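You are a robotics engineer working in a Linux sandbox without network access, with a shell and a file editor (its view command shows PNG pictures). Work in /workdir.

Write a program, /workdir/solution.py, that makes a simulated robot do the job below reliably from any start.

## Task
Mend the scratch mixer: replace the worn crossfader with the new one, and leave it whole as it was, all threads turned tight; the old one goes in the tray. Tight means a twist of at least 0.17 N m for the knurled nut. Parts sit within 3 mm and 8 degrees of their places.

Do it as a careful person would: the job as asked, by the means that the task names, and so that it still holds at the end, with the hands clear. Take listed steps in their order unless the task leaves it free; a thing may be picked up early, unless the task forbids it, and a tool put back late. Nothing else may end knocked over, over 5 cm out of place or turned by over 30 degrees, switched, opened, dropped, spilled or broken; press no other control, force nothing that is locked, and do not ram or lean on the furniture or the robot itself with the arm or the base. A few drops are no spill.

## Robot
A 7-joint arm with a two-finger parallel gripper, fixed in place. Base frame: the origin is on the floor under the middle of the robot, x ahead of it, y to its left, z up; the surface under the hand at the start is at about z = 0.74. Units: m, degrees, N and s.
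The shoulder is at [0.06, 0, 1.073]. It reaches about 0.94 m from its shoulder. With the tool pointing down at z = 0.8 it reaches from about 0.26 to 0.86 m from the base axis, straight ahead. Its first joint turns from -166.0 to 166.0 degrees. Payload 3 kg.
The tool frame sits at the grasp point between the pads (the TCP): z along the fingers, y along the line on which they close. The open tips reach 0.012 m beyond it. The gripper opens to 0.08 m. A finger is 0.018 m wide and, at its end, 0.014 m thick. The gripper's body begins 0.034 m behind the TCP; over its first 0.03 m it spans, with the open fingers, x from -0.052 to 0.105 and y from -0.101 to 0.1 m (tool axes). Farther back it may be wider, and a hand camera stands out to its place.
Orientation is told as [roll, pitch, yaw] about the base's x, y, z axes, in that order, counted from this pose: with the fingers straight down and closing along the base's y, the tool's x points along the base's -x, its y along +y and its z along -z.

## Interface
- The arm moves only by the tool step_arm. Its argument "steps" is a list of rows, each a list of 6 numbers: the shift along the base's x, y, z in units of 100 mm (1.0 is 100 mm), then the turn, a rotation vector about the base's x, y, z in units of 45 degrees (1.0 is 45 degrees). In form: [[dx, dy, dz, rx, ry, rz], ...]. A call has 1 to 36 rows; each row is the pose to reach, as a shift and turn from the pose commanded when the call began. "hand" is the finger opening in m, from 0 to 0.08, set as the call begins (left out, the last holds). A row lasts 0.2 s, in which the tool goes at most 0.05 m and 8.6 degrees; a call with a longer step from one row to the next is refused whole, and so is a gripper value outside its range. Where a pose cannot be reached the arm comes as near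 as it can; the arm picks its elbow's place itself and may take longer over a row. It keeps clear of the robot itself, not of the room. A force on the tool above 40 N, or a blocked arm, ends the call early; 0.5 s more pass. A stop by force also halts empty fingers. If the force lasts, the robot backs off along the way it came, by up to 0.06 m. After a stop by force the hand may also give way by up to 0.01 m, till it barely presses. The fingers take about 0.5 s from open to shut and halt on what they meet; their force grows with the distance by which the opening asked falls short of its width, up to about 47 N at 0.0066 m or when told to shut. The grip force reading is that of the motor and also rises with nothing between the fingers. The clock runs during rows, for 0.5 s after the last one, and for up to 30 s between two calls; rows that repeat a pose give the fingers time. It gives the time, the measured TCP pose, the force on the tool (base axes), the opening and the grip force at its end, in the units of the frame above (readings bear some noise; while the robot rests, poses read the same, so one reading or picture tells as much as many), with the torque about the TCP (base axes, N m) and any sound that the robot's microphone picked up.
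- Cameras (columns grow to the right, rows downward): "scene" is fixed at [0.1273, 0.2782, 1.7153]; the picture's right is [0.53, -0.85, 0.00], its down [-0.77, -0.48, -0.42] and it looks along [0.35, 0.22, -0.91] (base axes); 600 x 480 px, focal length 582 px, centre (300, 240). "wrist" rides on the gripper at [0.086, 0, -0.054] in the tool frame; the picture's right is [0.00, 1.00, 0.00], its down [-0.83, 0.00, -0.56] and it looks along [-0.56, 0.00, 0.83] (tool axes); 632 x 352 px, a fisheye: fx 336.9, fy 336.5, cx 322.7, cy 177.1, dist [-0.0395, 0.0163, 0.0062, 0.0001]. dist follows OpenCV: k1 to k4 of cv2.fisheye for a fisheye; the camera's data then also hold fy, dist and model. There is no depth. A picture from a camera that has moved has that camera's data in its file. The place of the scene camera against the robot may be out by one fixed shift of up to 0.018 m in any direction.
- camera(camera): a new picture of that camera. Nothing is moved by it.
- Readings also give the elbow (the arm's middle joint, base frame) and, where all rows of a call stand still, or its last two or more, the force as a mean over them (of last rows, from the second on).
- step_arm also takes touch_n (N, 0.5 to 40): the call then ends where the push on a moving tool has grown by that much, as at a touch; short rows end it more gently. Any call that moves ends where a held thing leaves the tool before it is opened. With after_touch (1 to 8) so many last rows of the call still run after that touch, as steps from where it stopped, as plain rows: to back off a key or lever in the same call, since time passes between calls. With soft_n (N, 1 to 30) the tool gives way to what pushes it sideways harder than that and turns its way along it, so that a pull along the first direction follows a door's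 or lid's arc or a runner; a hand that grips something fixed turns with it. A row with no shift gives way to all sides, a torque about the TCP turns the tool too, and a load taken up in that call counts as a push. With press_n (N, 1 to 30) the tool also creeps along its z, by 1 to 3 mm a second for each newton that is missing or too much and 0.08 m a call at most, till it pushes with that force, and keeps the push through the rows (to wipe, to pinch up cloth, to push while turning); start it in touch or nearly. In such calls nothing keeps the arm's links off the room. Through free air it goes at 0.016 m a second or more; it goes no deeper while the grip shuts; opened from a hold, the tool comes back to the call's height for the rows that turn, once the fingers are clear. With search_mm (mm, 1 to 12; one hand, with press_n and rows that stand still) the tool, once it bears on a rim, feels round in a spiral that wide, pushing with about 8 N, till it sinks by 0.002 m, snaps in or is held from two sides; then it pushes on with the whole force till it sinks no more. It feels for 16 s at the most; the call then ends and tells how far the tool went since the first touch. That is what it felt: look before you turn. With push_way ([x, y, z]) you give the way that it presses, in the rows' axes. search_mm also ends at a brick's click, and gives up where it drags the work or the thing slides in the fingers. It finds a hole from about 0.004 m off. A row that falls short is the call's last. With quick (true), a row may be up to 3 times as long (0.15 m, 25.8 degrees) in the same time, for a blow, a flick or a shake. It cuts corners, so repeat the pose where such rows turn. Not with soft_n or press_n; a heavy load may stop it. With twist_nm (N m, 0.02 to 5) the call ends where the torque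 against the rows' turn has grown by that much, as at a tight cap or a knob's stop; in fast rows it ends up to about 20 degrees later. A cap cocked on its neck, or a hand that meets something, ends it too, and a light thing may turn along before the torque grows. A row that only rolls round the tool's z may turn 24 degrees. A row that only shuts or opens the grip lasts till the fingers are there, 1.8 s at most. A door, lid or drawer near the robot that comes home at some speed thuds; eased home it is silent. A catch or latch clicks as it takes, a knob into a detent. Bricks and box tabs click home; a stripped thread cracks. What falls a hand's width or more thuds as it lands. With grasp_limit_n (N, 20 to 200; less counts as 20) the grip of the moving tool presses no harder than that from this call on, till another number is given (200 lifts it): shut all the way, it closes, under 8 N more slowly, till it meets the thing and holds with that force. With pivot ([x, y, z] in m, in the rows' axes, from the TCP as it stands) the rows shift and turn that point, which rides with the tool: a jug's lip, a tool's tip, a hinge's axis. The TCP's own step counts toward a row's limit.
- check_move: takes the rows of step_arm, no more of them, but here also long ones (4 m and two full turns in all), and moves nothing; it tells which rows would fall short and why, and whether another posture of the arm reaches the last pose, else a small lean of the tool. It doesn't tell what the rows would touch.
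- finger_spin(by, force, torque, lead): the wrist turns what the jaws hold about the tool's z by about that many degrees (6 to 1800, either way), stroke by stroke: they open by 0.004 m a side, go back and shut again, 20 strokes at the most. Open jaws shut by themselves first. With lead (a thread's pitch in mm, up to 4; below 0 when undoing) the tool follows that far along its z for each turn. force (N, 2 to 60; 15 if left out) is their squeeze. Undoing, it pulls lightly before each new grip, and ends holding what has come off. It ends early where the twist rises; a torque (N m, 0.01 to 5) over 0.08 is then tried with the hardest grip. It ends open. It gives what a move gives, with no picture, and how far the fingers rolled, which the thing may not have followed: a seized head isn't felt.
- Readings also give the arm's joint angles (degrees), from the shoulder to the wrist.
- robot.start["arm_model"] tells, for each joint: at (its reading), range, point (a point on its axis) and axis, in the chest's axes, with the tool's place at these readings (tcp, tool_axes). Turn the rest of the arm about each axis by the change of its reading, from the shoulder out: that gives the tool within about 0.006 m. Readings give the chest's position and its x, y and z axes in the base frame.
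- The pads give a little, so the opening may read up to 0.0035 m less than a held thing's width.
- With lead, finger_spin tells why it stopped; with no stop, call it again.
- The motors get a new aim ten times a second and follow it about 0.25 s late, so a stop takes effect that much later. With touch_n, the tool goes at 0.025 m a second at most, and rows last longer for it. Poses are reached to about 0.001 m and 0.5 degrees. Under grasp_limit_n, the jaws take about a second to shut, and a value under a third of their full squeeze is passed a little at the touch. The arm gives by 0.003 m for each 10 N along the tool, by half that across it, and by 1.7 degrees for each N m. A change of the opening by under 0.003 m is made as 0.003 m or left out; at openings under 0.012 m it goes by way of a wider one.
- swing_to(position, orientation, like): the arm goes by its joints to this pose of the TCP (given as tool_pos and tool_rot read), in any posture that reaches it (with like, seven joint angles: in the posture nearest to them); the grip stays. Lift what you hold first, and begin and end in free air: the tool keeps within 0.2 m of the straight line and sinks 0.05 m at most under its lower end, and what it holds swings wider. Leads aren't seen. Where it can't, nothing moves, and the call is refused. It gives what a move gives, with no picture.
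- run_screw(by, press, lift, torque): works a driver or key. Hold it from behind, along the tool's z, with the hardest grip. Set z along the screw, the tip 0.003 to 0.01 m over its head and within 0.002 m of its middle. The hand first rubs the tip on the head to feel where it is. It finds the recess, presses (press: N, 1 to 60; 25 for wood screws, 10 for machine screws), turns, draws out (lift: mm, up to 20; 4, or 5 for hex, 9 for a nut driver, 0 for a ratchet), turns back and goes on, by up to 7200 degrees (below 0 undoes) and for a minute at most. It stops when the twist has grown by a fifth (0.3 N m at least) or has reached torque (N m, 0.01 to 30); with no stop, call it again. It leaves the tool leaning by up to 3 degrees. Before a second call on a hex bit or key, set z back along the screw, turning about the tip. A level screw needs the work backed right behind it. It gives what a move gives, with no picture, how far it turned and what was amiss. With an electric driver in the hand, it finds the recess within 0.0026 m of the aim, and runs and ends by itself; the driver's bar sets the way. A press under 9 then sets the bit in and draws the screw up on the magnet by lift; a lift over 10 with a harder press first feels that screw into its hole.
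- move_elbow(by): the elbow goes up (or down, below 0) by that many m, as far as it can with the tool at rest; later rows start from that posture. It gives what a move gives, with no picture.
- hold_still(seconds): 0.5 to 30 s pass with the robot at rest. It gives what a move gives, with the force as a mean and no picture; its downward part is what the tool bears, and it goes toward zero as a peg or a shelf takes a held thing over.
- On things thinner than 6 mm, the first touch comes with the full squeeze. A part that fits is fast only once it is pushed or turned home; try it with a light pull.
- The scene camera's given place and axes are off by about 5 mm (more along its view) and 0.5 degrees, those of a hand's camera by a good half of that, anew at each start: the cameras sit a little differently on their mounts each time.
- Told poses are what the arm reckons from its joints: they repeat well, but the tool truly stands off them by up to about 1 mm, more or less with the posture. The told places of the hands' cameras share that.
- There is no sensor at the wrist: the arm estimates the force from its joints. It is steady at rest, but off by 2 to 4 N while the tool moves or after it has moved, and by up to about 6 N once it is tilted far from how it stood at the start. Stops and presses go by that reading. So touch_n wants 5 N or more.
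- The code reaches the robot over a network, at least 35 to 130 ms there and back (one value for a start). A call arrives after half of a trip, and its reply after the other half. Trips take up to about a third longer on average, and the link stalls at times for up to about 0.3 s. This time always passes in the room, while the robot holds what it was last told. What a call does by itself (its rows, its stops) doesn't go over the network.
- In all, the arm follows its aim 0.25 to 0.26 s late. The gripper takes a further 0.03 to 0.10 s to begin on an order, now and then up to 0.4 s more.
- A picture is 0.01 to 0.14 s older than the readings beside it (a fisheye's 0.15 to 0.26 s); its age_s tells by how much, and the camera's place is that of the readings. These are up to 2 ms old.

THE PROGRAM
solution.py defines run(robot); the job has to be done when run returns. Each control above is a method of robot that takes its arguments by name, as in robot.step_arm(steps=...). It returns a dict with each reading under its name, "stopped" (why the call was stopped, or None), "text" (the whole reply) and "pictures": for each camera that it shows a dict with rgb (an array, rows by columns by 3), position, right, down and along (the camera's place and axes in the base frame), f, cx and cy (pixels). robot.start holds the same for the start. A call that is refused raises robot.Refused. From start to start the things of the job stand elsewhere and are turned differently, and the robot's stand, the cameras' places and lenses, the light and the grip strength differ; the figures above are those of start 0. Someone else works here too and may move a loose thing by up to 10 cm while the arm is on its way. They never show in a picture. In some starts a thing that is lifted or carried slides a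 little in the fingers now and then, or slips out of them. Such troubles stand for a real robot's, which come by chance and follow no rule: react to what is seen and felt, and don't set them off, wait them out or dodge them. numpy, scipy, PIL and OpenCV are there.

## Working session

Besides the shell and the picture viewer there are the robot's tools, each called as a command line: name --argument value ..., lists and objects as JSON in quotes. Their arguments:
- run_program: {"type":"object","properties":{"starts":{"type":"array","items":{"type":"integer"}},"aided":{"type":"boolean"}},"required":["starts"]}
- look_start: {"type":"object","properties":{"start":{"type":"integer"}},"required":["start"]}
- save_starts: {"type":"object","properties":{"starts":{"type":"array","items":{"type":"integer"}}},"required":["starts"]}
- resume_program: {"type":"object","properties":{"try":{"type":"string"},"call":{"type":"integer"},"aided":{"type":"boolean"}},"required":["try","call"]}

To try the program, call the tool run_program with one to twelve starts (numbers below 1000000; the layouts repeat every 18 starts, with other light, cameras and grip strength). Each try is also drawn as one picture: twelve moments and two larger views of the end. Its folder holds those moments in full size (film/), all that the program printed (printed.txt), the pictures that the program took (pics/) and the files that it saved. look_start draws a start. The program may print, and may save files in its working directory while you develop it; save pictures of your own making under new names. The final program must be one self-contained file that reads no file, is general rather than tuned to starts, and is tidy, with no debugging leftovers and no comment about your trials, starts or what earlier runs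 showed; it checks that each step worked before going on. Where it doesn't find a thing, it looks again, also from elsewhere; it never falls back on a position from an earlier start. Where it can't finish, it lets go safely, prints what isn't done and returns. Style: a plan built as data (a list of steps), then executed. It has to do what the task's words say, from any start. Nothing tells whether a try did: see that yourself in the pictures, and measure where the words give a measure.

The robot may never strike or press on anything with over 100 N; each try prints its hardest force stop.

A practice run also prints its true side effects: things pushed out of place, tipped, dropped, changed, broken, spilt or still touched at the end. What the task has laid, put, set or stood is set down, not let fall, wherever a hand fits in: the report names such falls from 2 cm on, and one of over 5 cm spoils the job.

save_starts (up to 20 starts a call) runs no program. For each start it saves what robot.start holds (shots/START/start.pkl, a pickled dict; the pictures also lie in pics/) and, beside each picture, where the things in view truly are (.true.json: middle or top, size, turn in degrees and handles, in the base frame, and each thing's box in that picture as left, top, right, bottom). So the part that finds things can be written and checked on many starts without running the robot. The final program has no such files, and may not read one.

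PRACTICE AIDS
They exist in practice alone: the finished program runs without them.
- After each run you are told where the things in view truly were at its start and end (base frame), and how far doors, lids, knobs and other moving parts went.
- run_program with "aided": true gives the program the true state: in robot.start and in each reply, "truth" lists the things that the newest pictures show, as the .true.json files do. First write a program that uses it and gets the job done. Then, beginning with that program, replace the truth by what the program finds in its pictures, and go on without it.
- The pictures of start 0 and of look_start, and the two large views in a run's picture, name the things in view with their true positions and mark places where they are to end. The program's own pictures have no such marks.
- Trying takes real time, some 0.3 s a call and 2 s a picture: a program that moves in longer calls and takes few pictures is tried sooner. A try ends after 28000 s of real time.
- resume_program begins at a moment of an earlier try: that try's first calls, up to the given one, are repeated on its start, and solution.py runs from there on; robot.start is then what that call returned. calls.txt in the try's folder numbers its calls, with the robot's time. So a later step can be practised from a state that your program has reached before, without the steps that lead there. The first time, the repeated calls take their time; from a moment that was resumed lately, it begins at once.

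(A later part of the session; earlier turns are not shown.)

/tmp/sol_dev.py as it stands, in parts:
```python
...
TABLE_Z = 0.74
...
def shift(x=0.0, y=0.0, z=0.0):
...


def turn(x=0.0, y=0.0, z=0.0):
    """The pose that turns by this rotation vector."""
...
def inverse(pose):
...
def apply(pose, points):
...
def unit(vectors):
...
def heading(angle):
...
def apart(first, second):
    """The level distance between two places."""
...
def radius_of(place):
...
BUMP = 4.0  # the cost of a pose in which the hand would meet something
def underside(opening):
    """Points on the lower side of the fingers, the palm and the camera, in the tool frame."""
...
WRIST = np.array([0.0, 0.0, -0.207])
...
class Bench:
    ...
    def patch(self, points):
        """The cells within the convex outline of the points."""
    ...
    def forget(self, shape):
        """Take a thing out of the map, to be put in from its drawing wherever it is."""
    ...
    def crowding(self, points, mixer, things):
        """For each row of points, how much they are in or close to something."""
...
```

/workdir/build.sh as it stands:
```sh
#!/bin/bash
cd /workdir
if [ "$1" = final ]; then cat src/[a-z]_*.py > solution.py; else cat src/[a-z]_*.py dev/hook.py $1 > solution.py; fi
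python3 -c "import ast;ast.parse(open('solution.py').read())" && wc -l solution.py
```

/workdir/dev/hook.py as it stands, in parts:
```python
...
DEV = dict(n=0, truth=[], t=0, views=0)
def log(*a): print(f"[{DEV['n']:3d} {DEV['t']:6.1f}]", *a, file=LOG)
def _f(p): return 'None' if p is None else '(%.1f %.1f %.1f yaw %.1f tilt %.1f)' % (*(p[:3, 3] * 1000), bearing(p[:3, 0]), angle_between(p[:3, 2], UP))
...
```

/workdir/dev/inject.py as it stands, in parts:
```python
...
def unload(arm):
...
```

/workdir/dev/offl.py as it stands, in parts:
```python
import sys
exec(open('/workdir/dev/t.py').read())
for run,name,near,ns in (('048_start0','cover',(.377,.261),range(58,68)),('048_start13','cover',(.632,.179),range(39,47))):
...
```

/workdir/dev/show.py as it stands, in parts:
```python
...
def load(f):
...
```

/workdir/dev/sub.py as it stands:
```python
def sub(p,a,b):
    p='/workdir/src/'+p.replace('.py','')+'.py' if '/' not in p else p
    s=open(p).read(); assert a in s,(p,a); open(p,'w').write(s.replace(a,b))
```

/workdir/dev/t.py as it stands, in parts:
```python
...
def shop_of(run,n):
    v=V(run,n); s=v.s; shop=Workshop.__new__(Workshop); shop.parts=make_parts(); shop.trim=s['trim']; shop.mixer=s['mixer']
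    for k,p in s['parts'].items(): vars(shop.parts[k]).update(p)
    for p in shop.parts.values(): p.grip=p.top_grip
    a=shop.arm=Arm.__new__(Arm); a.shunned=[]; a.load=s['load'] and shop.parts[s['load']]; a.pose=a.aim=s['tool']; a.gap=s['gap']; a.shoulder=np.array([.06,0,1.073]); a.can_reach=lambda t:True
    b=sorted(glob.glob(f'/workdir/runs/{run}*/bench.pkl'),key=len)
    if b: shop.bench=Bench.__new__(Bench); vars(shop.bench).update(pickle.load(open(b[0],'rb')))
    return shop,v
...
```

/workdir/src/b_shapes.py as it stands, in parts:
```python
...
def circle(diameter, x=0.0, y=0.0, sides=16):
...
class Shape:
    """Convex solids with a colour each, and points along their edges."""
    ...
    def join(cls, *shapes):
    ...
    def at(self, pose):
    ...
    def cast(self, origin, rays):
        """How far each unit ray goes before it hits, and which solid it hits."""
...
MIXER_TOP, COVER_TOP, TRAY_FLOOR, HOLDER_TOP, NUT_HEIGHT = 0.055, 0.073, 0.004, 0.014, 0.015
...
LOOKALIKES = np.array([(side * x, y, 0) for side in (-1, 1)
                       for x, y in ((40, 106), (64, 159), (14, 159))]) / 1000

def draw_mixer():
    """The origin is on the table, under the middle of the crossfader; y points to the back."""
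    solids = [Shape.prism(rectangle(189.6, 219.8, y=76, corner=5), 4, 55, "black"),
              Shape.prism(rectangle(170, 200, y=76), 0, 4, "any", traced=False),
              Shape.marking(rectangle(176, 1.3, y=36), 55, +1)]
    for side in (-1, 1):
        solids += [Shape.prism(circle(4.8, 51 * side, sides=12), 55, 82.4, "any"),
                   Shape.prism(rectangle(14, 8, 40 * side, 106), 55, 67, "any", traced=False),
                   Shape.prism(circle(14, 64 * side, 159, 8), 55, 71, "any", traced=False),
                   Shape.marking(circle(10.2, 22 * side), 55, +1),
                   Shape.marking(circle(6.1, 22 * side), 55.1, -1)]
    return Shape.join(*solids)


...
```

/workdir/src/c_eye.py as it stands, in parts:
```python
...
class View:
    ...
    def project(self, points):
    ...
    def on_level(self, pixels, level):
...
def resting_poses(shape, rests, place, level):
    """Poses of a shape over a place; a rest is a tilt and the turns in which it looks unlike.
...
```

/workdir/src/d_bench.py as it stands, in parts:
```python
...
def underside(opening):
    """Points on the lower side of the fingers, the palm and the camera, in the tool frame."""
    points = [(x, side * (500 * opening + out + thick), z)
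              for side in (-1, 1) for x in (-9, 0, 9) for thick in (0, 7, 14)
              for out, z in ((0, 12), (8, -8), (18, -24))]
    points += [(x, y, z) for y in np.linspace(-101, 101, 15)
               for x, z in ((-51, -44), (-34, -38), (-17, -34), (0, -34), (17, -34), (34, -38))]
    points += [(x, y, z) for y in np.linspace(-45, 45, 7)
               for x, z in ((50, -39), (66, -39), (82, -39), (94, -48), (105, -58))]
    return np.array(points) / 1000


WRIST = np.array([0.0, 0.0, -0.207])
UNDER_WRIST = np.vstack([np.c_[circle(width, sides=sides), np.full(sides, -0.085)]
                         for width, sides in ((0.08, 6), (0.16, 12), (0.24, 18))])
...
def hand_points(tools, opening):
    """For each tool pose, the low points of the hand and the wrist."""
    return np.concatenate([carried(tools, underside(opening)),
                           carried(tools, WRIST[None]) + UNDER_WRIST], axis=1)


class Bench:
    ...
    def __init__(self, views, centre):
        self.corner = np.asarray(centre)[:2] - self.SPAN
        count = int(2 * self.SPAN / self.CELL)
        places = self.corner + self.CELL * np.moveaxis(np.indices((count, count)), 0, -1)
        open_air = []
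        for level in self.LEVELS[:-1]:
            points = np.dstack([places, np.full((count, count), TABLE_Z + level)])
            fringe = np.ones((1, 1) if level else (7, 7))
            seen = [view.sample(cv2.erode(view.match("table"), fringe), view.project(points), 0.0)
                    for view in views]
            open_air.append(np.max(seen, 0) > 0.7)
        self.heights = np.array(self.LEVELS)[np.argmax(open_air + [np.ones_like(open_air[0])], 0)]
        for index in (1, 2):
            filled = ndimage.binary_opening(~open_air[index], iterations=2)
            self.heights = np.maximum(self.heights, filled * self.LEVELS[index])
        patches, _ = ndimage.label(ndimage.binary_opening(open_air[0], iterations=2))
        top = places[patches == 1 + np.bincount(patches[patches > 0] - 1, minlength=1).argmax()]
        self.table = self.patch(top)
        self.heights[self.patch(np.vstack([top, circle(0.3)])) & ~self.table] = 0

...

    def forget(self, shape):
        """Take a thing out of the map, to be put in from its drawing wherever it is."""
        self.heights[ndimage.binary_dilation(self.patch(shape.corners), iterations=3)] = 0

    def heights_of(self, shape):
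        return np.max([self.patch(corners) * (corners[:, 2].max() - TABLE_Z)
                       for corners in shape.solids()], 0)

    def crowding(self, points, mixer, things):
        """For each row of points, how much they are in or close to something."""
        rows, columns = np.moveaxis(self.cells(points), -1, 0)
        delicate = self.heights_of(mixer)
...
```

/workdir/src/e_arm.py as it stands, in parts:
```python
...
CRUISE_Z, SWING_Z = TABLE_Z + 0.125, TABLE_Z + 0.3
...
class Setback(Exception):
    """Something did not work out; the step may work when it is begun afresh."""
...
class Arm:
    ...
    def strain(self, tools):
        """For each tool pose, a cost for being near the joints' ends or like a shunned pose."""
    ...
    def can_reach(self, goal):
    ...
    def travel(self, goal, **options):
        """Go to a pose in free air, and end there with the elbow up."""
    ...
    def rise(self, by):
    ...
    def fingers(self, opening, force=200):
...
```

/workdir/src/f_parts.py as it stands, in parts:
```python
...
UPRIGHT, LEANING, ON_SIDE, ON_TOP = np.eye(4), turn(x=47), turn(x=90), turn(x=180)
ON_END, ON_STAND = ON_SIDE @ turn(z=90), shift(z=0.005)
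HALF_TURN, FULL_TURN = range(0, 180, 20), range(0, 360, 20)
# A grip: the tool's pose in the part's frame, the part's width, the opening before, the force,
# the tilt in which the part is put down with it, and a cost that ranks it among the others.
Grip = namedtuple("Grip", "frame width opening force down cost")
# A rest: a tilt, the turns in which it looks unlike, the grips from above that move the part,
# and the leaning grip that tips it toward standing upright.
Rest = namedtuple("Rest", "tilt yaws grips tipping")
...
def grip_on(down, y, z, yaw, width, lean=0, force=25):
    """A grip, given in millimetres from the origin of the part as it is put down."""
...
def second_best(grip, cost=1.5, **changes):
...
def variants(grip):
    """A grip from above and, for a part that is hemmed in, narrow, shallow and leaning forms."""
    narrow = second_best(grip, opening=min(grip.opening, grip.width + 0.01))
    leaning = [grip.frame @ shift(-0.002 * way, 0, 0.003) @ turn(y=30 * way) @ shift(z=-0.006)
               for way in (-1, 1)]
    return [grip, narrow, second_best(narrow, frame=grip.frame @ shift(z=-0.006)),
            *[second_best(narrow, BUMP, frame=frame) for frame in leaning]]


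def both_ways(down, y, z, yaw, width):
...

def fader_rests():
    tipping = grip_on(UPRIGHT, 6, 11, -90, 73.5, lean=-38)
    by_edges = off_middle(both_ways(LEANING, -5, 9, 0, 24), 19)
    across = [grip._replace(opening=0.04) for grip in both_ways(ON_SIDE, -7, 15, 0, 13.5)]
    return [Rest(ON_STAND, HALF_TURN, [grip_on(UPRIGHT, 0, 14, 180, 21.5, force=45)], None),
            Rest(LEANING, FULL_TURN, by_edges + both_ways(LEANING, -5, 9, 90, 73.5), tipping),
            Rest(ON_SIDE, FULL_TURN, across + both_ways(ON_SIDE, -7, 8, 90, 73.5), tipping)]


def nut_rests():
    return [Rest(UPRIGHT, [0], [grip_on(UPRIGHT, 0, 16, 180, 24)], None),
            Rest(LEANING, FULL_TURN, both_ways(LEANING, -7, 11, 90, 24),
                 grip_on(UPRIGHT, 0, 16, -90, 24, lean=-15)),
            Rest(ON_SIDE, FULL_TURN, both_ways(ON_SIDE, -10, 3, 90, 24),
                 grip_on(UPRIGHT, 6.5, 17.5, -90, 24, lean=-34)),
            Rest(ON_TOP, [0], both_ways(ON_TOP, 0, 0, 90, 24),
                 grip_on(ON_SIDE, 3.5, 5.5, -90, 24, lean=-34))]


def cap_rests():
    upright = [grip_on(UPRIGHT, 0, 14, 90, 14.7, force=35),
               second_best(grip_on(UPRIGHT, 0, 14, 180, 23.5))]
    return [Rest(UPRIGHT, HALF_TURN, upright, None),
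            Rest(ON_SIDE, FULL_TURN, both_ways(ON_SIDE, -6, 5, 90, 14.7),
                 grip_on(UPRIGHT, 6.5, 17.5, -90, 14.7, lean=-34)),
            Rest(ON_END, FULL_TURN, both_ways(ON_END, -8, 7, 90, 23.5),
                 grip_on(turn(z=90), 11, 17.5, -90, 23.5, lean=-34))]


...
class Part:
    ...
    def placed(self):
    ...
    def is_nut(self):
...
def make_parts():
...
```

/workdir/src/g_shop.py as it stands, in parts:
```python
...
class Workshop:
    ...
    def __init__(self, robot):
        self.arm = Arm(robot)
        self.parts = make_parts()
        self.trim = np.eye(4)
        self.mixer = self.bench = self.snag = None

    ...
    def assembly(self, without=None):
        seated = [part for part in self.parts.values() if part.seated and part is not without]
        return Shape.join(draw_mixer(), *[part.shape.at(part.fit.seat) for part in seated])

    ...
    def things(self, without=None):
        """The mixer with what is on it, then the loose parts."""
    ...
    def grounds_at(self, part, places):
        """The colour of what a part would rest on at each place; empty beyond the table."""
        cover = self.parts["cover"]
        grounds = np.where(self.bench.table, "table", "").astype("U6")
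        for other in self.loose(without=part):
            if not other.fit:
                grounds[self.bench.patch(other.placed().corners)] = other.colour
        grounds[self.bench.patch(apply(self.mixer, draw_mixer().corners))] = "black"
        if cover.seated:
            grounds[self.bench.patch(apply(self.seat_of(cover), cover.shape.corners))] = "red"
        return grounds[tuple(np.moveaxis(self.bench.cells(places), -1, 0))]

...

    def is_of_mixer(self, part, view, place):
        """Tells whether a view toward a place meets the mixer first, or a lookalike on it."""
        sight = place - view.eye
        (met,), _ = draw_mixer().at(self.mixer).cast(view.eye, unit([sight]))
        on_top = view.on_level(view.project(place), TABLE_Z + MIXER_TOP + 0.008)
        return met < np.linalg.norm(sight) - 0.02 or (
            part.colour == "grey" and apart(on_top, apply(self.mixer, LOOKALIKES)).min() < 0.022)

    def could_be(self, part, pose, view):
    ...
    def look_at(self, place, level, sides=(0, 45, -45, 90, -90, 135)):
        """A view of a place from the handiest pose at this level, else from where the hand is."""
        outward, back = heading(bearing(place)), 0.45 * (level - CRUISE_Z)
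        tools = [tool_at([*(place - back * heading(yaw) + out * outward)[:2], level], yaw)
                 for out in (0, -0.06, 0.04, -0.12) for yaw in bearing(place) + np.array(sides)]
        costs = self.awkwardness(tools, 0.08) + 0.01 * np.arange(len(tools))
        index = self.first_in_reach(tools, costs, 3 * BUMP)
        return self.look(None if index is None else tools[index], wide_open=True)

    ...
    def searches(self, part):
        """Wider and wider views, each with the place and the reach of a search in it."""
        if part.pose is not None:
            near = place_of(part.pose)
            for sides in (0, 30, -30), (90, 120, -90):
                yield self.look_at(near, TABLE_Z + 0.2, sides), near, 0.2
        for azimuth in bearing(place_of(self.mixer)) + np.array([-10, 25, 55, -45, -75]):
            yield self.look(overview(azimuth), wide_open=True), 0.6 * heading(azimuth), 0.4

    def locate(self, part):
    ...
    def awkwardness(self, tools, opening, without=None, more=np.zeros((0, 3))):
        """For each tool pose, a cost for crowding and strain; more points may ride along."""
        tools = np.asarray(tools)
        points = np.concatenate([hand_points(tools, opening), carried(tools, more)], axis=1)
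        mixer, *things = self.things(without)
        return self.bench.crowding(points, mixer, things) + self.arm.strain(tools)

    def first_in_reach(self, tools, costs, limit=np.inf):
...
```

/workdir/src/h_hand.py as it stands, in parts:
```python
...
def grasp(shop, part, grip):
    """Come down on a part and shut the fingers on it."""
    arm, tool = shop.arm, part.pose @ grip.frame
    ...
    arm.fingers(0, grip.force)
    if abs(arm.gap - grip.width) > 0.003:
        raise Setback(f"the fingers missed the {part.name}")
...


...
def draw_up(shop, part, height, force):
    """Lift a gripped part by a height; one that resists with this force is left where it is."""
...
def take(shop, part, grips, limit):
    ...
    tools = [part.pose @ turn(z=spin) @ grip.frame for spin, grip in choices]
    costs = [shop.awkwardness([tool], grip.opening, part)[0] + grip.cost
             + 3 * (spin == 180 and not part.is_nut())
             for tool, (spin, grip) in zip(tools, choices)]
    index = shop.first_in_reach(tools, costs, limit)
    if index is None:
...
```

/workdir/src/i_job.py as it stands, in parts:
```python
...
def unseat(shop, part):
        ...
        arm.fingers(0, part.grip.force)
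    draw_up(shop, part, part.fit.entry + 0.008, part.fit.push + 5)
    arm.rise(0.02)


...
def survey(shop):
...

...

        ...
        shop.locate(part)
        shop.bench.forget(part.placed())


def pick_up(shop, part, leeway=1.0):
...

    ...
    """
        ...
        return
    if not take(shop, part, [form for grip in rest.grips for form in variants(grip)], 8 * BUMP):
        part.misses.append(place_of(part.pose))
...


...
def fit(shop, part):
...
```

View /tmp/a.png

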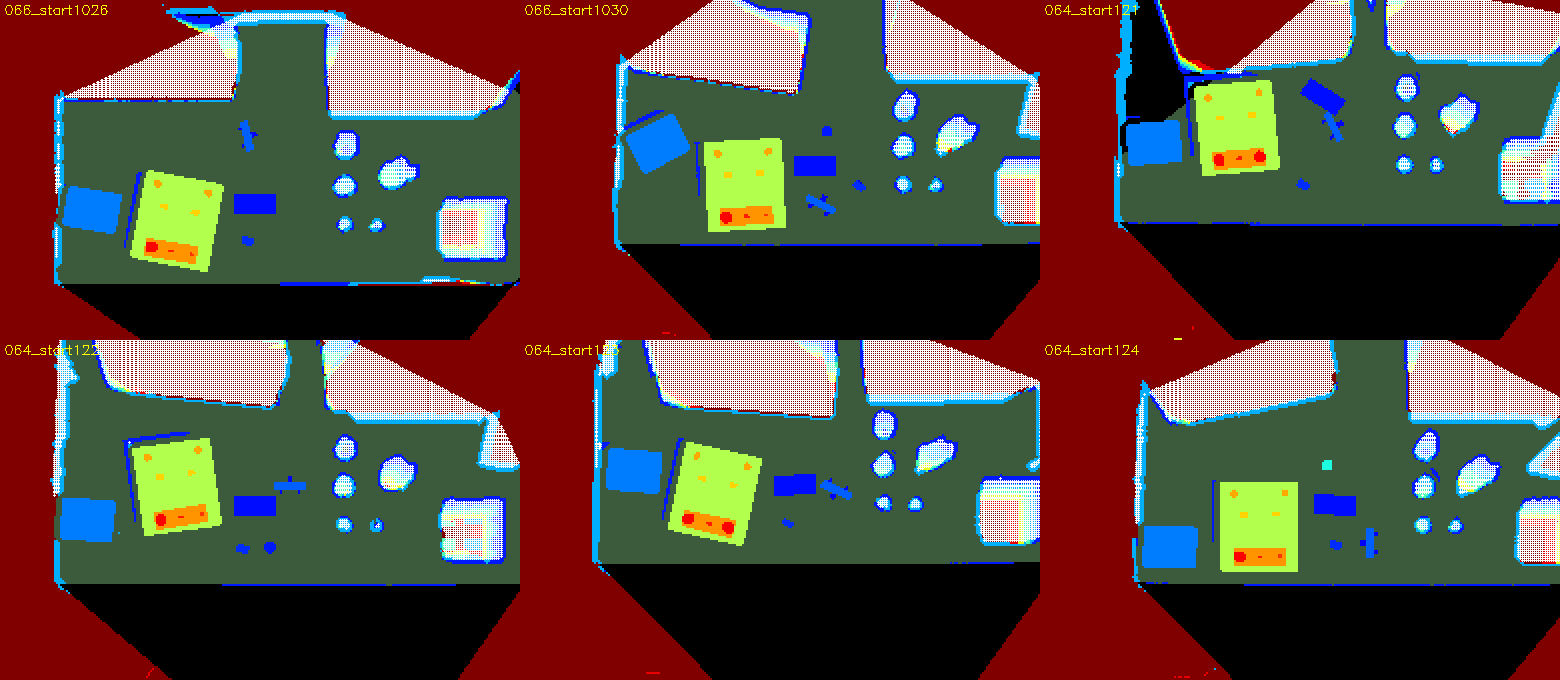

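```bash
cd /workdir && python3 - <<'E'
exec(open('dev/sub.py').read())
sub('d_bench','''    def forget(self, shape):
        """Take a thing out of the map, to be put in from its drawing wherever it is."""
        self.heights[ndimage.binary_dilation(self.patch(shape.corners), iterations=3)] = 0
''','''    def forget(self, shape):
        """Take a thing and the low strip that it hides out of the map; its drawing stands in."""
        distance = self.CELL * ndimage.distance_transform_edt(~self.patch(shape.corners))
        hidden = np.ptp(shape.corners[:, 2]) / 4 * (self.heights <= self.LEVELS[1])
        self.heights[distance < 0.016 + hidden] = 0

    def note_strangers(self):
        """What is left in the map, once the things of the job are out, is none of them."""
        filled = ndimage.binary_fill_holes(self.table & (self.heights > 0))
        self.strangers = ndimage.binary_dilation(ndimage.binary_erosion(filled, iterations=2))
''')
sub('d_bench','''        self.table = self.patch(top)
''','''        self.table, self.strangers = self.patch(top), self.patch([])
''')
sub('g_shop','''        grounds = np.where(self.bench.table, "table", "").astype("U6")
''','''        grounds = np.where(self.bench.table & ~self.bench.strangers, "table", "").astype("U6")
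''')
sub('g_shop','''        """The colour of what a part would rest on at each place; empty beyond the table."""
''','''        """The colour of what a part would rest on at each place; empty where it cannot be."""
''')
sub('g_shop','''    def is_of_mixer(self, part, view, place):
        """Tells whether a view toward a place meets the mixer first, or a lookalike on it."""
        sight = place - view.eye
        (met,), _ = draw_mixer().at(self.mixer).cast(view.eye, unit([sight]))
        on_top = view.on_level(view.project(place), TABLE_Z + MIXER_TOP + 0.008)
        return met < np.linalg.norm(sight) - 0.02 or (
            part.colour == "grey" and apart(on_top, apply(self.mixer, LOOKALIKES)).min() < 0.022)
''','''    def behind_mixer(self, eye, places):
        """The share of the places that the mixer hides from an eye."""
        met, _ = self.casing.at(self.mixer).cast(eye, unit(places - eye))
        return np.mean(met < np.linalg.norm(places - eye, axis=1) - 0.02)

    def is_of_mixer(self, part, view, place):
        """Tells whether a view toward a place meets the mixer first, or a lookalike on it."""
        on_top = view.on_level(view.project(place), TABLE_Z + MIXER_TOP + 0.008)
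        return self.behind_mixer(view.eye, place[None]) > 0 or (
            part.colour == "grey" and apart(on_top, apply(self.mixer, LOOKALIKES)).min() < 0.022)
''')
sub('g_shop','''        self.parts = make_parts()
''','''        self.casing, self.parts = draw_mixer(), make_parts()
''')
sub('g_shop','''        return Shape.join(draw_mixer(), *[part''','''        return Shape.join(self.casing, *[part''')
sub('g_shop','''apply(self.mixer, draw_mixer().corners)''','''apply(self.mixer, self.casing.corners)''')
sub('g_shop','''        costs = self.awkwardness(tools, 0.08) + 0.01 * np.arange(len(tools))
''','''        around = place + np.c_[circle(0.02, sides=8), np.zeros(8)]
        costs = self.awkwardness(tools, 0.08) + 0.01 * np.arange(len(tools))
        costs += [3 * self.behind_mixer(apply(tool, CAMERA), around) ** 0.5 for tool in tools]
''')
sub('g_shop','''                yield self.look_at(near, TABLE_Z + 0.2, sides), near, 0.2
''','''                yield self.look_at(near, TABLE_Z + 0.2, sides), near, 0.2
            for foot in sorted(apply(self.mixer, WALL_FEET), key=lambda foot: apart(foot, near)):
                yield self.look_at(foot, TABLE_Z + 0.2), foot, 0.16
''')
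sub('g_shop','''        """Wider and wider views, each with the place and the reach of a search in it."""
''','''        """Views around a part's last place, along the mixer's walls and over the whole bench.

        Each comes with the place and the reach of a search in it.
        """
''')
sub('b_shapes','''

def draw_mixer():''','''# Places at the foot of its four walls, where it can hide a fallen part.
WALL_FEET = np.array([(-107, 76, 0), (107, 76, 0), (0, -46, 0), (0, 198, 0)]) / 1000


def draw_mixer():''')
sub('d_bench','''WRIST = np.array([0.0, 0.0, -0.207])
''','''CAMERA, WRIST = np.array([0.086, 0.0, -0.054]), np.array([0.0, 0.0, -0.207])
''')
sub('i_job','''        shop.bench.forget(part.placed())
''','''        shop.bench.forget(part.placed())
    shop.bench.note_strangers()
''')
s=open('dev/t.py').read()
s=s.replace("shop.parts=make_parts(); shop.trim","shop.parts=make_parts(); shop.casing=draw_mixer(); shop.trim").replace("vars(shop.bench).update(pickle.load(open(b[0],'rb')))","vars(shop.bench).update(pickle.load(open(b[0],'rb'))); shop.bench.strangers=shop.bench.patch([])")
open('dev/t.py','w').write(s)
E
./build.sh; sed -n 150,172p runs/065_start1026/calls.txt | tr '\n' ';'; echo; sed -n 140,168p runs/065_start1030/calls.txt| tr '\n' ';'; echo; grep -n "undo the left nut" -A48 runs/066_start1026/log.txt | tail -22 | cut -c1-170
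```

```text
1859 solution.py
150 276.2 s step_arm;151 279.7 s step_arm;152 282.9 s step_arm;153 285.9 s step_arm;154 289.1 s step_arm;155 292.3 s step_arm;156 295.4 s step_arm;157 298.6 s step_arm;158 301.8 s step_arm;159 304.8 s step_arm;160 307.9 s step_arm;161 310.1 s step_arm;162 311.3 s step_arm;163 313.3 s step_arm;164 314.7 s step_arm;165 316.0 s step_arm;166 316.9 s step_arm;167 317.9 s step_arm;168 318.0 s camera;169 318.2 s check_move;170 319.1 s step_arm;171 319.2 s camera;172 321.6 s check_move;
140 253.5 s step_arm;141 256.7 s step_arm;142 259.8 s step_arm;143 262.9 s step_arm;144 266.0 s step_arm;145 269.2 s step_arm;146 272.4 s step_arm;147 275.6 s step_arm;148 278.7 s step_arm;149 281.9 s step_arm;150 285.0 s step_arm;151 288.2 s step_arm;152 291.3 s step_arm;153 293.5 s step_arm;154 294.6 s step_arm;155 296.6 s step_arm;156 297.8 s step_arm;157 298.7 s step_arm;158 299.7 s step_arm;159 301.1 s step_arm;160 301.2 s camera;161 301.3 s check_move;162 302.3 s step_arm;163 302.3 s camera;164 305.0 s check_move;165 306.3 s step_arm;166 306.3 s camera;167 309.8 s check_move;168 311.0 s step_arm;
196-[152  296.5]    x12 {'hand': 0.016} [377.6, 470.0, 834.4] [0.0, -0.2, -138.6] F [0.7, 0.5, -1.2] gap 24.0 J 47 25 8 123 -6 32 -160 
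197-[153  298.5]    x7 {'hand': 0.033} [377.7, 469.4, 834.9] [-0.2, 0.0, 95.9] F [1.5, -1.2, -0.5] gap 33.0 J 69 25 -13 123 10 31 -47 
198-[154  299.7]    x1 {'hand': 0} [377.5, 469.3, 834.7] [-0.2, -0.1, 96.0] F [1.9, -0.4, -0.4] gap 24.0 J 69 25 -13 123 10 31 -47 
199-[155  301.6]    x7 {'touch_n': 11} [377.9, 469.2, 852.2] [-0.2, -0.1, 96.0] F [0.8, -0.9, -1.7] gap 24.0 J 69 23 -13 123 9 33 -46 
200-[156  302.8]    x3  [377.5, 469.0, 872.9] [-0.2, -0.1, 96.0] F [1.2, -1.2, -0.5] gap 24.0 J 70 20 -14 123 8 36 -45 
201-[157  302.8] chose cost 0.24 (best 0.24) (454.1 110.4 756.0 yaw -120.0 tilt 180.0) wind 1
202-[158  307.7]    x17  [452.9, 109.5, 811.2] [0.0, -0.2, 60.1] F [1.9, 0.1, -0.6] gap 23.7 J 49 13 -29 153 23 16 -61 
203-[159  307.7]    view 34 wrist
204-[159  307.7] in hand left nut True [0.83, 0.8, 0.81] off [-0.5  0.  -0.1] [0. 0. 0.] 
205-[160  308.9]    x3  [453.5, 110.2, 781.3] [0.0, -0.2, 60.1] F [2.2, 0.0, -0.2] gap 23.7 J 43 18 -20 151 32 12 -68 
206-[161  311.6]    x12 {'touch_n': 7} [453.5, 110.5, 756.9] [0.0, -0.2, 60.1] F [0.6, -0.4, 0.6] gap 23.7 J 37 23 -14 149 37 9 -72 stopped in row 11: TOUCH
207-[162  312.6]    x1 {'hand': 0.045} [453.6, 110.2, 757.0] [-0.1, 0.1, 60.0] F [2.0, 0.8, -1.2] gap 44.8 J 38 23 -15 149 36 9 -71 
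208-[163  314.2]    x5  [453.5, 110.2, 811.6] [-0.1, 0.1, 60.1] F [2.0, -1.0, 0.4] gap 44.8 J 49 13 -29 153 22 16 -60 
209-[164  314.2]    view 35 wrist
210-[164  314.2] shows left nut True 0.85 [] (453.8 109.7 740.0 yaw -119.9 tilt 0.2) 
211-[164  314.2] ===== lift off the cover
212-[165  316.9]    x9 {'hand': 0.08} [368.5, 419.8, 865.0] [-0.2, 0.5, 78.9] F [2.6, -0.5, -1.0] gap 79.7 J 73 16 -19 133 9 32 -31 
213-[166  316.9]    view 36 wrist
214-[166  316.9] mixer 0.81 (368.3 419.2 740.0 yaw -100.6 tilt 0.0) 
215-[166  316.9] standoff cover 0.3 [0.26, 0.22, 0.2] 
216-[167  318.7]    x2 {'hand': 0.0605} [368.4, 418.7, 845.6] [0.3, -0.1, 79.4] F [2.0, -0.1, -0.9] gap 60.8 J 72 18 -17 133 12 29 -34 
217-[168  321.7]    x12 {'touch_n': 7} [368.9, 420.0, 809.9] [-0.2, 0.0, 79.4] F [4.3, 1.6, 0.2] gap 60.8 J 70 23 -15 132 14 25 -35 
```

```bash
cd /workdir && python3 - <<'E'
exec(open('dev/sub.py').read())
sub('h_hand','''    draw_up(shop, part, part.fit.entry + 0.008, part.fit.push + 5)
    arm.rise(0.02)
''','''    draw_up(shop, part, part.fit.entry + 0.008, part.fit.push + 5)
''')
E
cat > /tmp/g.py <<'E'
exec(open('/workdir/dev/t.py').read())
for run in '066_start1026','064_start122':
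  shop,v=shop_of(run,35); shop.arm.load=None; shop.arm.cruise=CRUISE_Z
  for s in shop.things(): shop.bench.forget(s)
  for name in 'left nut','cap':
    part=shop.parts[name]; part.seated=False
    for wall,(n,t) in {'left':((-1,0),(-.095,.076)),'back':((0,1),(0,.186)),'front':((0,-1),(0,-.034)),'right':((1,0),(.095,.0))}.items():
      if wall in('front','right'): continue
      for ri,rest in enumerate(part.rests):
        if name=='left nut' and ri==1: continue
        out=[]
        for yaw in (0,45,90,180,270) if ri not in (0,3) else (0,90):
            pose=resting_poses(part.shape,[(rest.tilt,[yaw])],(0,0),0)[0]
            c=part.shape.at(pose).corners[:,:2]@np.array(n)
            pose=shop.mixer@shift(*(np.array(t)+np.array(n)*(0.001-c.min())))@pose
            part.pose=pose
            level=abs(rest.tilt[2,2])>.99
            spins = range(0, 360, 20 if part.is_nut() else 180) if level else [0]
            ch=[(s,gi,vi,f) for s in spins for gi,g in enumerate(rest.grips) for vi,f in enumerate(variants(g))]
            tools=[pose@turn(z=s)@f.frame for s,_,_,f in ch]
            costs=np.zeros(len(ch))
            for op in set(f.opening for *_,f in ch):
                idx=[i for i,c in enumerate(ch) if c[3].opening==op]
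                costs[idx]=shop.awkwardness([tools[i] for i in idx],op,part)+[ch[i][3].cost for i in idx]
            i=costs.argmin(); out.append('%d:%.1f v%d'%(yaw,costs[i],ch[i][2]))
        print(run,name,wall,'rest',ri,*out,sep='  ')
E
python3 /tmp/g.py
```

```text
066_start1026  left nut  left  rest  0  0:23.1 v4  90:23.4 v4
066_start1026  left nut  left  rest  2  0:35.0 v2  45:34.1 v2  90:26.9 v4  180:35.0 v2  270:24.7 v4
066_start1026  left nut  left  rest  3  0:23.5 v4  90:23.1 v4
066_start1026  left nut  back  rest  0  0:23.6 v3  90:23.9 v2
066_start1026  left nut  back  rest  2  0:26.2 v3  45:32.9 v2  90:34.4 v2  180:25.6 v4  270:35.0 v2
066_start1026  left nut  back  rest  3  0:24.5 v2  90:23.7 v3
066_start1026  cap  left  rest  0  0:26.8 v4  90:23.7 v4
066_start1026  cap  left  rest  1  0:33.0 v2  45:31.5 v2  90:23.6 v4  180:33.5 v2  270:26.1 v4
066_start1026  cap  left  rest  2  0:36.0 v2  45:34.0 v2  90:24.8 v4  180:36.0 v2  270:25.1 v4
066_start1026  cap  back  rest  0  0:26.1 v2  90:27.2 v3
066_start1026  cap  back  rest  1  0:25.3 v2  45:30.8 v2  90:33.7 v2  180:26.6 v3  270:34.2 v2
066_start1026  cap  back  rest  2  0:25.8 v4  45:33.1 v2  90:35.7 v2  180:26.9 v4  270:35.6 v2
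064_start122  left nut  left  rest  0  0:25.6 v2  90:25.0 v4
064_start122  left nut  left  rest  2  0:35.1 v2  45:34.2 v2  90:28.9 v4  180:34.8 v2  270:26.5 v4
064_start122  left nut  left  rest  3  0:25.1 v4  90:26.3 v4
064_start122  left nut  back  rest  0  0:28.1 v2  90:25.1 v2
064_start122  left nut  back  rest  2  0:36.4 v2  45:37.4 v2  90:40.8 v2  180:29.5 v2  270:40.8 v2
064_start122  left nut  back  rest  3  0:25.8 v2  90:28.8 v2
064_start122  cap  left  rest  0  0:29.4 v4  90:26.1 v4
064_start122  cap  left  rest  1  0:32.6 v2  45:31.9 v2  90:26.1 v4  180:33.1 v2  270:28.1 v4
064_start122  cap  left  rest  2  0:35.7 v2  45:33.9 v2  90:27.5 v4  180:35.7 v2  270:27.7 v4
064_start122  cap  back  rest  0  0:27.9 v2  90:36.6 v2
064_start122  cap  back  rest  1  0:26.1 v2  45:36.2 v2  90:37.5 v2  180:34.9 v2  270:38.0 v2
064_start122  cap  back  rest  2  0:32.1 v2  45:38.5 v2  90:42.1 v2  180:33.2 v2  270:42.1 v2Traceback (most recent call last):
  File "<stdin>", line 2, in <module>
  File "<string>", line 3, in sub
AssertionError: ('/workdir/src/h_hand.py', '    draw_up(shop, part, part.fit.entry + 0.008, part.fit.push + 5)\n    arm.rise(0.02)\n')
```

```bash
cd /workdir && cat dev/sub.py; grep -n "arm.rise(0.02)\|^def take\|^def grasp\|^def variants\|^def underside" src/*.py; grep -n "underside\|hand_points" src/*.py
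```

```text
def sub(p,a,b):
    p='/workdir/src/'+p.replace('.py','')+'.py' if '/' not in p else p
    s=open(p).read(); assert a in s,(p,a); open(p,'w').write(s.replace(a,b))
src/d_bench.py:7:def underside(opening):
src/f_parts.py:35:def variants(grip):
src/h_hand.py:9:def grasp(shop, part, grip):
src/h_hand.py:39:def take(shop, part, grips, limit):
src/i_job.py:32:    arm.rise(0.02)
src/d_bench.py:7:def underside(opening):
src/d_bench.py:29:def hand_points(tools, opening):
src/d_bench.py:31:    return np.concatenate([carried(tools, underside(opening)),
src/g_shop.py:301:            points = apply(self.arm.pose, underside(self.arm.gap))
src/g_shop.py:308:        points = np.concatenate([hand_points(tools, opening), carried(tools, more)], axis=1)
src/h_hand.py:122:    tips = underside(part.grip.opening)
```

```bash
cd /workdir && python3 - <<'E'
exec(open('dev/sub.py').read())
sub('i_job','''    draw_up(shop, part, part.fit.entry + 0.008, part.fit.push + 5)
    arm.rise(0.02)
''','''    draw_up(shop, part, part.fit.entry + 0.008, part.fit.push + 5)
''')
sub('d_bench','''    """Points on the lower side of the fingers, the palm and the camera, in the tool frame."""
    points = [(x, side * (500 * opening + out + thick), z)
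              for side in (-1, 1) for x in (-9, 0, 9) for thick in (0, 7, 14)
              for out, z in ((0, 12), (8, -8), (18, -24))]
    points += [(x, y, z) for y in np.linspace(-101, 101, 15)
               for x, z in ((-51, -44), (-34, -38), (-17, -34), (0, -34), (17, -34), (34, -38))]
    points += [(x, y, z) for y in np.linspace(-45, 45, 7)
               for x, z in ((50, -39), (66, -39), (82, -39), (94, -48), (105, -58))]
    return np.array(points) / 1000
''','''    """Points on the lower side of the fingers, the palm and the camera, in the tool frame."""
    points = [(x, side * (out + thick), z, side)
              for side in (-1, 1) for x in (-9, 0, 9) for thick in (0, 7, 14)
              for out, z in ((0, 12), (8, -8), (18, -24))]
    points += [(x, y, z, 0) for y in np.linspace(-101, 101, 15)
               for x, z in ((-51, -44), (-34, -38), (-17, -34), (0, -34), (17, -34), (34, -38))]
    points += [(x, y, z, 0) for y in np.linspace(-45, 45, 7)
               for x, z in ((50, -39), (66, -39), (82, -39), (94, -48), (105, -58))]
    shut, sides = np.hsplit(np.array(points), [3])
    return shut / 1000 + np.multiply.outer(opening, sides * [0, 0.5, 0])
''')
sub('d_bench','''    """For each tool pose, the low points of the hand and the wrist."""''','''    """For each tool pose and opening, the low points of the hand and the wrist."""''')
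sub('f_parts','''# the tilt in which the part is put down with it, and a cost that ranks it among the others.
Grip = namedtuple("Grip", "frame width opening force down cost")
''','''# the tilt in which the part is put down with it, a cost that ranks it among the others,
# and how much wider the part may prove to be.
Grip = namedtuple("Grip", "frame width opening force down cost play", defaults=[0.0])
''')
sub('f_parts','''opening=min(grip.opening, grip.width + 0.01))''','''opening=min(grip.opening, grip.width + grip.play + 0.01))''')
sub('f_parts','''def fader_rests():''','''def any_way(down, y, z):
    """Grips from all sides on a nut or a cap that lies at a wall; it turns as the fingers shut."""
    return [second_best(grip_on(down, y, z, yaw, 14), 2.5, opening=0.04, play=0.014)
            for yaw in range(0, 360, 15)]


def fader_rests():''')
sub('f_parts','''both_ways(LEANING, -7, 11, 90, 24),''','''both_ways(LEANING, -7, 11, 90, 24) + any_way(LEANING, -6, 9),''')
sub('f_parts','''both_ways(ON_SIDE, -10, 3, 90, 24),''','''both_ways(ON_SIDE, -10, 3, 90, 24) + any_way(ON_SIDE, -9, 3),''')
sub('f_parts','''both_ways(ON_SIDE, -6, 5, 90, 14.7),''','''both_ways(ON_SIDE, -6, 5, 90, 14.7) + any_way(ON_SIDE, -7, 5),''')
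sub('f_parts','''both_ways(ON_END, -8, 7, 90, 23.5),''','''both_ways(ON_END, -8, 7, 90, 23.5) + any_way(ON_END, -8, 7),''')
sub('f_parts','''Rest(UPRIGHT, HALF_TURN, upright, None),
            Rest(ON_SIDE''','''Rest(UPRIGHT, HALF_TURN, upright + any_way(UPRIGHT, 0, 14), None),
            Rest(ON_SIDE''')
sub('h_hand','''    if abs(arm.gap - grip.width) > 0.003:''','''    if not -0.003 < arm.gap - grip.width < grip.play + 0.003:''')
sub('h_hand','''    costs = [shop.awkwardness([tool], grip.opening, part)[0] + grip.cost
             + 3 * (spin == 180 and not part.is_nut())
             for tool, (spin, grip) in zip(tools, choices)]
''','''    costs = shop.awkwardness(tools, [grip.opening for _, grip in choices], part)
    costs += [grip.cost + 3 * (spin == 180 and not part.is_nut()) for spin, grip in choices]
''')
E
cat > /tmp/g.py <<'E'
exec(open('/workdir/dev/t.py').read())
for run in '066_start1026','064_start122':
  shop,v=shop_of(run,35); shop.arm.load=None; shop.arm.cruise=CRUISE_Z
  for s in shop.things(): shop.bench.forget(s)
  for name in 'left nut','cap':
    part=shop.parts[name]; part.seated=False
    for wall,(n,t) in {'left':((-1,0),(-.095,.076)),'back':((0,1),(0,.186)),'front':((0,-1),(0,-.034)),'right':((1,0),(.095,.0))}.items():
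      if name=='cap' and wall in('front','right'): continue
      for ri,rest in enumerate(part.rests):
        if ri==3: continue
        out=[]
        for yaw in (0,45,90,270) if ri not in (0,3) else (0,45,):
            pose=resting_poses(part.shape,[(rest.tilt,[yaw])],(0,0),0)[0]
            c=part.shape.at(pose).corners[:,:2]@np.array(n)
            pose=shop.mixer@shift(*(np.array(t)+np.array(n)*(0.001-c.min())))@pose
            part.pose=pose
            level=abs(rest.tilt[2,2])>.99
            spins = range(0, 360, 20 if part.is_nut() else 180) if level else [0]
            ch=[(s,gi,vi,f) for s in spins for gi,g in enumerate(rest.grips) for vi,f in enumerate(variants(g))]
            tools=[pose@turn(z=s)@f.frame for s,_,_,f in ch]
            costs=shop.awkwardness(tools,[c[3].opening for c in ch],part)+[c[3].cost for c in ch]
            i=costs.argmin()
            # exact penetration into the casing
            P=apply(inverse(shop.mixer)@tools[i],underside(ch[i][3].opening))
            dep=np.minimum.reduce([.095-abs(P[:,0]),.110-abs(P[:,1]-.076),.055-P[:,2]]).max()
            out.append('%d:%.0f v%d%s %+.0f'%(yaw,costs[i],ch[i][2],'a' if ch[i][3].play else '',dep*1000))
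        print(run[-4:],name,wall,ri,*out,sep='  ')
E
python3 /tmp/g.py
```

```text
1026  left nut  left  0  0:23 v4 -4  45:23 v4 -2
1026  left nut  left  1  0:26 v4a -4  45:24 v4a -6  90:23 v4 -4  270:24 v4 -4
1026  left nut  left  2  0:26 v4a -4  45:25 v4a -5  90:27 v4 +3  270:25 v4 -2
1026  left nut  back  0  0:24 v3 +1  45:24 v3 -2
1026  left nut  back  1  0:23 v2 -1  45:25 v2a +1  90:27 v3a +4  270:26 v4a -4
1026  left nut  back  2  0:26 v3 +3  45:26 v2a -0  90:26 v4a -4  270:27 v3a +4
1026  left nut  front  0  0:23 v3 +1  45:24 v3 -2
1026  left nut  front  1  0:23 v3 -4  45:25 v3a -4  90:25 v3a -4  270:25 v3a -4
1026  left nut  front  2  0:23 v3 -2  45:25 v3a -4  90:25 v3a -4  270:25 v3a -4
1026  left nut  right  0  0:23 v3 -4  45:23 v0 +5
1026  left nut  right  1  0:26 v3a -4  45:26 v3a -4  90:23 v3 -4  270:23 v3 -4
1026  left nut  right  2  0:25 v3a -4  45:26 v3a -4  90:25 v3 -2  270:27 v3 +3
1026  cap  left  0  0:27 v4 +0  45:25 v4a -6
1026  cap  left  1  0:28 v4a +0  45:27 v4a -3  90:24 v4 -3  270:26 v4 +2
1026  cap  left  2  0:26 v4a -4  45:24 v4a -7  90:25 v4 -1  270:25 v4 -0
1026  cap  back  0  0:25 v4 -4  45:25 v2a +1
1026  cap  back  1  0:25 v2 -2  45:28 v3a +5  90:29 v3a +0  270:28 v4a +0
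1026  cap  back  2  0:25 v4 -1  45:24 v2a +0  90:27 v3a +4  270:26 v4a -4
t122  left nut  left  0  0:26 v2 -1  45:25 v4 -2
t122  left nut  left  1  0:28 v4a -4  45:26 v2a +1  90:25 v2 -1  270:26 v2 -1
t122  left nut  left  2  0:28 v4a -4  45:27 v2a -0  90:29 v4 +3  270:26 v4 -2
t122  left nut  back  0  0:28 v2 +4  45:27 v2 +0
t122  left nut  back  1  0:25 v2 -1  45:28 v2a +1  90:29 v2a +1  270:29 v2a +1
t122  left nut  back  2  0:36 v2a +12  45:28 v2a -0  90:28 v2a -0  270:28 v2a -0
t122  left nut  front  0  0:21 v3 +1  45:20 v3 -2
t122  left nut  front  1  0:20 v3 -4  45:22 v3a -4  90:22 v3a -4  270:22 v3a -4
t122  left nut  front  2  0:21 v3 -2  45:23 v3a -4  90:22 v3a -4  270:22 v3a -4
t122  left nut  right  0  0:22 v4 -4  45:21 v4 -2
t122  left nut  right  1  0:24 v4a -4  45:24 v4a -4  90:22 v4 -4  270:22 v4 -4
t122  left nut  right  2  0:23 v4a -4  45:24 v4a -4  90:23 v4 -2  270:25 v4 +3
t122  cap  left  0  0:29 v4 +0  45:27 v2a +1
t122  cap  left  1  0:30 v4a +0  45:29 v4a -3  90:26 v4 -3  270:28 v4 +2
t122  cap  left  2  0:29 v4a +4  45:25 v2a +0  90:27 v4 -1  270:28 v4 -0
t122  cap  back  0  0:27 v2 +1  45:29 v2a +1
t122  cap  back  1  0:25 v2 -2  45:29 v2a -2  90:33 v2a +11  270:34 v2a +11
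t122  cap  back  2  0:32 v2 +0  45:27 v2a +0  90:29 v2a +0  270:29 v2a +0
```

```bash
cd /workdir && python3 - <<'E'
exec(open('dev/sub.py').read())
sub('b_shapes','''# Places at the foot of its four walls, where it can hide a fallen part.
WALL_FEET = np.array([(-107, 76, 0), (107, 76, 0), (0, -46, 0), (0, 198, 0)]) / 1000
''','''# How far its walls are from its middle, and places at their feet, where a fallen part can hide.
MIXER_MIDDLE, WALLS = np.array([0, 0.076, 0]), np.array([0.095, 0.11, MIXER_TOP - 0.004])
WALL_FEET = MIXER_MIDDLE + (WALLS + 0.012) * [(-1, 0, 0), (1, 0, 0), (0, -1, 0), (0, 1, 0)]
''')
sub('g_shop','''        return self.bench.crowding(points, mixer, things) + self.arm.strain(tools)
''','''        leeway = (abs(apply(inverse(self.mixer), points) - MIXER_MIDDLE) - WALLS).max(-1).min(-1)
        scraping = np.clip(4 - 1000 * leeway, 0, 10)
        return self.bench.crowding(points, mixer, things) + scraping + self.arm.strain(tools)
''')
sub('i_job','''for form in variants(grip)], 8 * BUMP):''','''for form in variants(grip)], 9 * BUMP):''')
E
python3 /tmp/g.py | cut -c1-100
```

```text
1026  left nut  left  0  0:23 v4 -4  45:26 v4 -2
1026  left nut  left  1  0:26 v4a -4  45:24 v4a -6  90:23 v4 -4  270:24 v4 -4
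1026  left nut  left  2  0:26 v4a -4  45:25 v4a -5  90:34 v4 +3  270:27 v4 -2
1026  left nut  back  0  0:29 v3 +1  45:27 v3 -2
1026  left nut  back  1  0:23 v2 -1  45:25 v2a +1  90:27 v4a -4  270:26 v4a -4
1026  left nut  back  2  0:33 v3 +3  45:26 v2a -0  90:26 v4a -4  270:27 v2a -0
1026  left nut  front  0  0:28 v3 +1  45:26 v3 -2
1026  left nut  front  1  0:23 v3 -4  45:25 v3a -4  90:25 v3a -4  270:25 v3a -4
1026  left nut  front  2  0:25 v3 -2  45:25 v3a -4  90:25 v3a -4  270:25 v3a -4
1026  left nut  right  0  0:23 v3 -4  45:26 v3 -2
1026  left nut  right  1  0:26 v3a -4  45:26 v3a -4  90:23 v3 -4  270:23 v3 -4
1026  left nut  right  2  0:25 v3a -4  45:26 v3a -4  90:27 v3 -2  270:34 v3 +3
1026  cap  left  0  0:31 v4 +0  45:25 v4a -6
1026  cap  left  1  0:32 v4a +0  45:28 v4a -3  90:24 v4 -3  270:32 v4 +2
1026  cap  left  2  0:26 v4a -4  45:24 v4a -7  90:28 v4 -1  270:29 v4 -0
1026  cap  back  0  0:25 v4 -4  45:26 v4a -6
1026  cap  back  1  0:26 v2 -2  45:30 v4a -3  90:33 v3a +0  270:32 v4a +0
1026  cap  back  2  0:28 v4 -1  45:24 v2a +0  90:27 v4a -4  270:26 v4a -4
t122  left nut  left  0  0:26 v2 -1  45:27 v4 -2
t122  left nut  left  1  0:28 v4a -4  45:26 v2a +1  90:25 v2 -1  270:26 v4 -4
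t122  left nut  left  2  0:28 v4a -4  45:27 v2a -0  90:36 v4 +3  270:28 v4 -2
t122  left nut  back  0  0:36 v2 +4  45:31 v2 +0
t122  left nut  back  1  0:25 v2 -1  45:28 v2a +1  90:30 v2a +1  270:30 v2a +1
t122  left nut  back  2  0:43 v2 +3  45:28 v2a -0  90:28 v2a -0  270:28 v2a -0
t122  left nut  front  0  0:26 v3 +1  45:22 v3 -2
t122  left nut  front  1  0:20 v3 -4  45:22 v3a -4  90:22 v3a -4  270:22 v3a -4
t122  left nut  front  2  0:23 v3 -2  45:23 v3a -4  90:22 v3a -4  270:22 v3a -4
t122  left nut  right  0  0:22 v4 -4  45:24 v4 -2
t122  left nut  right  1  0:24 v4a -4  45:24 v4a -4  90:22 v4 -4  270:22 v4 -4
t122  left nut  right  2  0:23 v4a -4  45:24 v4a -4  90:24 v4 -2  270:32 v4a +2
t122  cap  left  0  0:34 v4 +0  45:28 v4a -6
t122  cap  left  1  0:34 v4a +0  45:30 v4a -3  90:27 v4 -3  270:34 v4 +2
t122  cap  left  2  0:29 v4a -4  45:25 v2a +0  90:30 v4 -1  270:32 v4 -0
t122  cap  back  0  0:28 v2 +1  45:30 v2a +1
t122  cap  back  1  0:26 v2 -2  45:31 v2a -2  90:40 v2a +1  270:39 v2a +1
t122  cap  back  2  0:35 v2 +0  45:28 v2a +0  90:29 v2a +0  270:29 v2a +0
```

```bash
cd /workdir && python3 - <<'E'
exec(open('dev/sub.py').read())
sub('f_parts','''    leaning = [grip.frame @ shift(-0.002 * way, 0, 0.003) @ turn(y=30 * way) @ shift(z=-0.006)
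               for way in (-1, 1)]
    return [grip, narrow, second_best(narrow, frame=grip.frame @ shift(z=-0.006)),
            *[second_best(narrow, BUMP, frame=frame) for frame in leaning]]
''','''    forms = [grip, narrow, second_best(narrow, frame=grip.frame @ shift(z=-0.006))]
    for way in -1, 1:
        for aside, cost in (0.002, BUMP), (0.006, BUMP + 1.5):
            lean = shift(-aside * way, 0, 0.003) @ turn(y=30 * way) @ shift(z=-0.006)
            forms.append(second_best(narrow, cost, frame=grip.frame @ lean))
    return forms
''')
E
python3 /tmp/g.py | cut -c1-100 | awk 'NR%2==1'
cat > dev/wall.py <<'E'

# ---- dev fault injection: drop nuts and the cap beside the mixer's walls
SEED = 5
_park = park
def park(shop):
    arm, part = shop.arm, shop.arm.load
    if 'rng' not in DEV: DEV.update(rng=np.random.default_rng(SEED + int(abs(arm.pose[:3, 3] @ [1e4, 1e6, 1e5]))), dropped=[])
    rng = DEV['rng']
    if (part.is_nut() or part.name == 'cap') and part.name not in DEV['dropped']:
        DEV['dropped'].append(part.name)
        back = arm.aim
        for _ in range(60):
            wall = rng.choice(4, p=[.5, .2, .15, .15]); s = rng.uniform(-.8, .8); d = rng.uniform(0.013, 0.02)
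            n = np.array([(-1, 0, 0), (1, 0, 0), (0, -1, 0), (0, 1, 0)][wall], float)
            place = apply(shop.mixer, MIXER_MIDDLE + (WALLS + d) * n + s * WALLS * abs(n[[1, 0, 2]]))
            tilt = rng.choice([0, 20, 35, 45]); az = rng.uniform(0, 360)
            pose = shift(*place[:2], TABLE_Z + rng.uniform(0.05, 0.075)) @ turn(*tilt * heading(az)) @ turn(z=rng.uniform(0, 360))
            tool = pose @ inverse(part.hold)
            if radius_of(place) < 0.8 and shop.awkwardness([tool], 0.04)[0] < 1.5 and arm.can_reach(tool): break
        else:
            return _park(shop)
        arm.cruise += 0.04
        arm.travel(tool)
        log('>>>>> DROP', part.name, 'wall', wall, _f(pose)); print('DROP', part.name, 'wall', wall, 'tilt', tilt)
        arm.unload(); arm.fingers(0.04); arm.travel(back); arm.cruise -= 0.04
        part.pose = back @ part.hold
        raise Setback('dropped')
    return _park(shop)
PLAN = PLAN[:3] + PLAN[4:5]
E
./build.sh dev/wall.py
```

```text
1026  left nut  left  0  0:23 v6 -8  45:24 v6 -6
1026  left nut  left  2  0:25 v6a -8  45:25 v5a -5  90:29 v6 -1  270:24 v6 -6
1026  left nut  back  1  0:23 v2 -1  45:25 v2a +1  90:27 v6a -8  270:26 v5a -4
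1026  left nut  front  0  0:25 v4 -3  45:24 v6 -6
1026  left nut  front  2  0:24 v4 -6  45:25 v3a -4  90:25 v3a -4  270:25 v3a -4
1026  left nut  right  1  0:25 v4a -8  45:25 v4a -8  90:23 v4 -8  270:23 v4 -8
1026  cap  left  0  0:27 v6 -4  45:25 v5a -6
1026  cap  left  2  0:25 v6a -8  45:24 v5a -7  90:24 v6 -5  270:25 v6 -4
1026  cap  back  1  0:24 v6 -7  45:27 v6a -7  90:29 v6a -4  270:29 v6a -4
t122  left nut  left  0  0:26 v2 -1  45:26 v6 -6
t122  left nut  left  2  0:28 v5a -4  45:27 v2a -0  90:32 v6 -1  270:26 v6 -6
t122  left nut  back  1  0:25 v2 -1  45:28 v2a +1  90:30 v2a +1  270:30 v2a +1
t122  left nut  front  0  0:22 v4 -3  45:21 v4 -6
t122  left nut  front  2  0:21 v4 -6  45:23 v3a -4  90:22 v3a -4  270:22 v3a -4
t122  left nut  right  1  0:23 v6a -8  45:23 v6a -8  90:21 v6 -8  270:21 v6 -8
t122  cap  left  0  0:29 v6 -4  45:28 v5a -6
t122  cap  left  2  0:29 v6a -8  45:25 v2a +0  90:27 v6 -5  270:28 v6 -4
t122  cap  back  1  0:26 v2 -2  45:31 v2a -2  90:39 v6a -4  270:39 v6a -4
1899 solution.py
```

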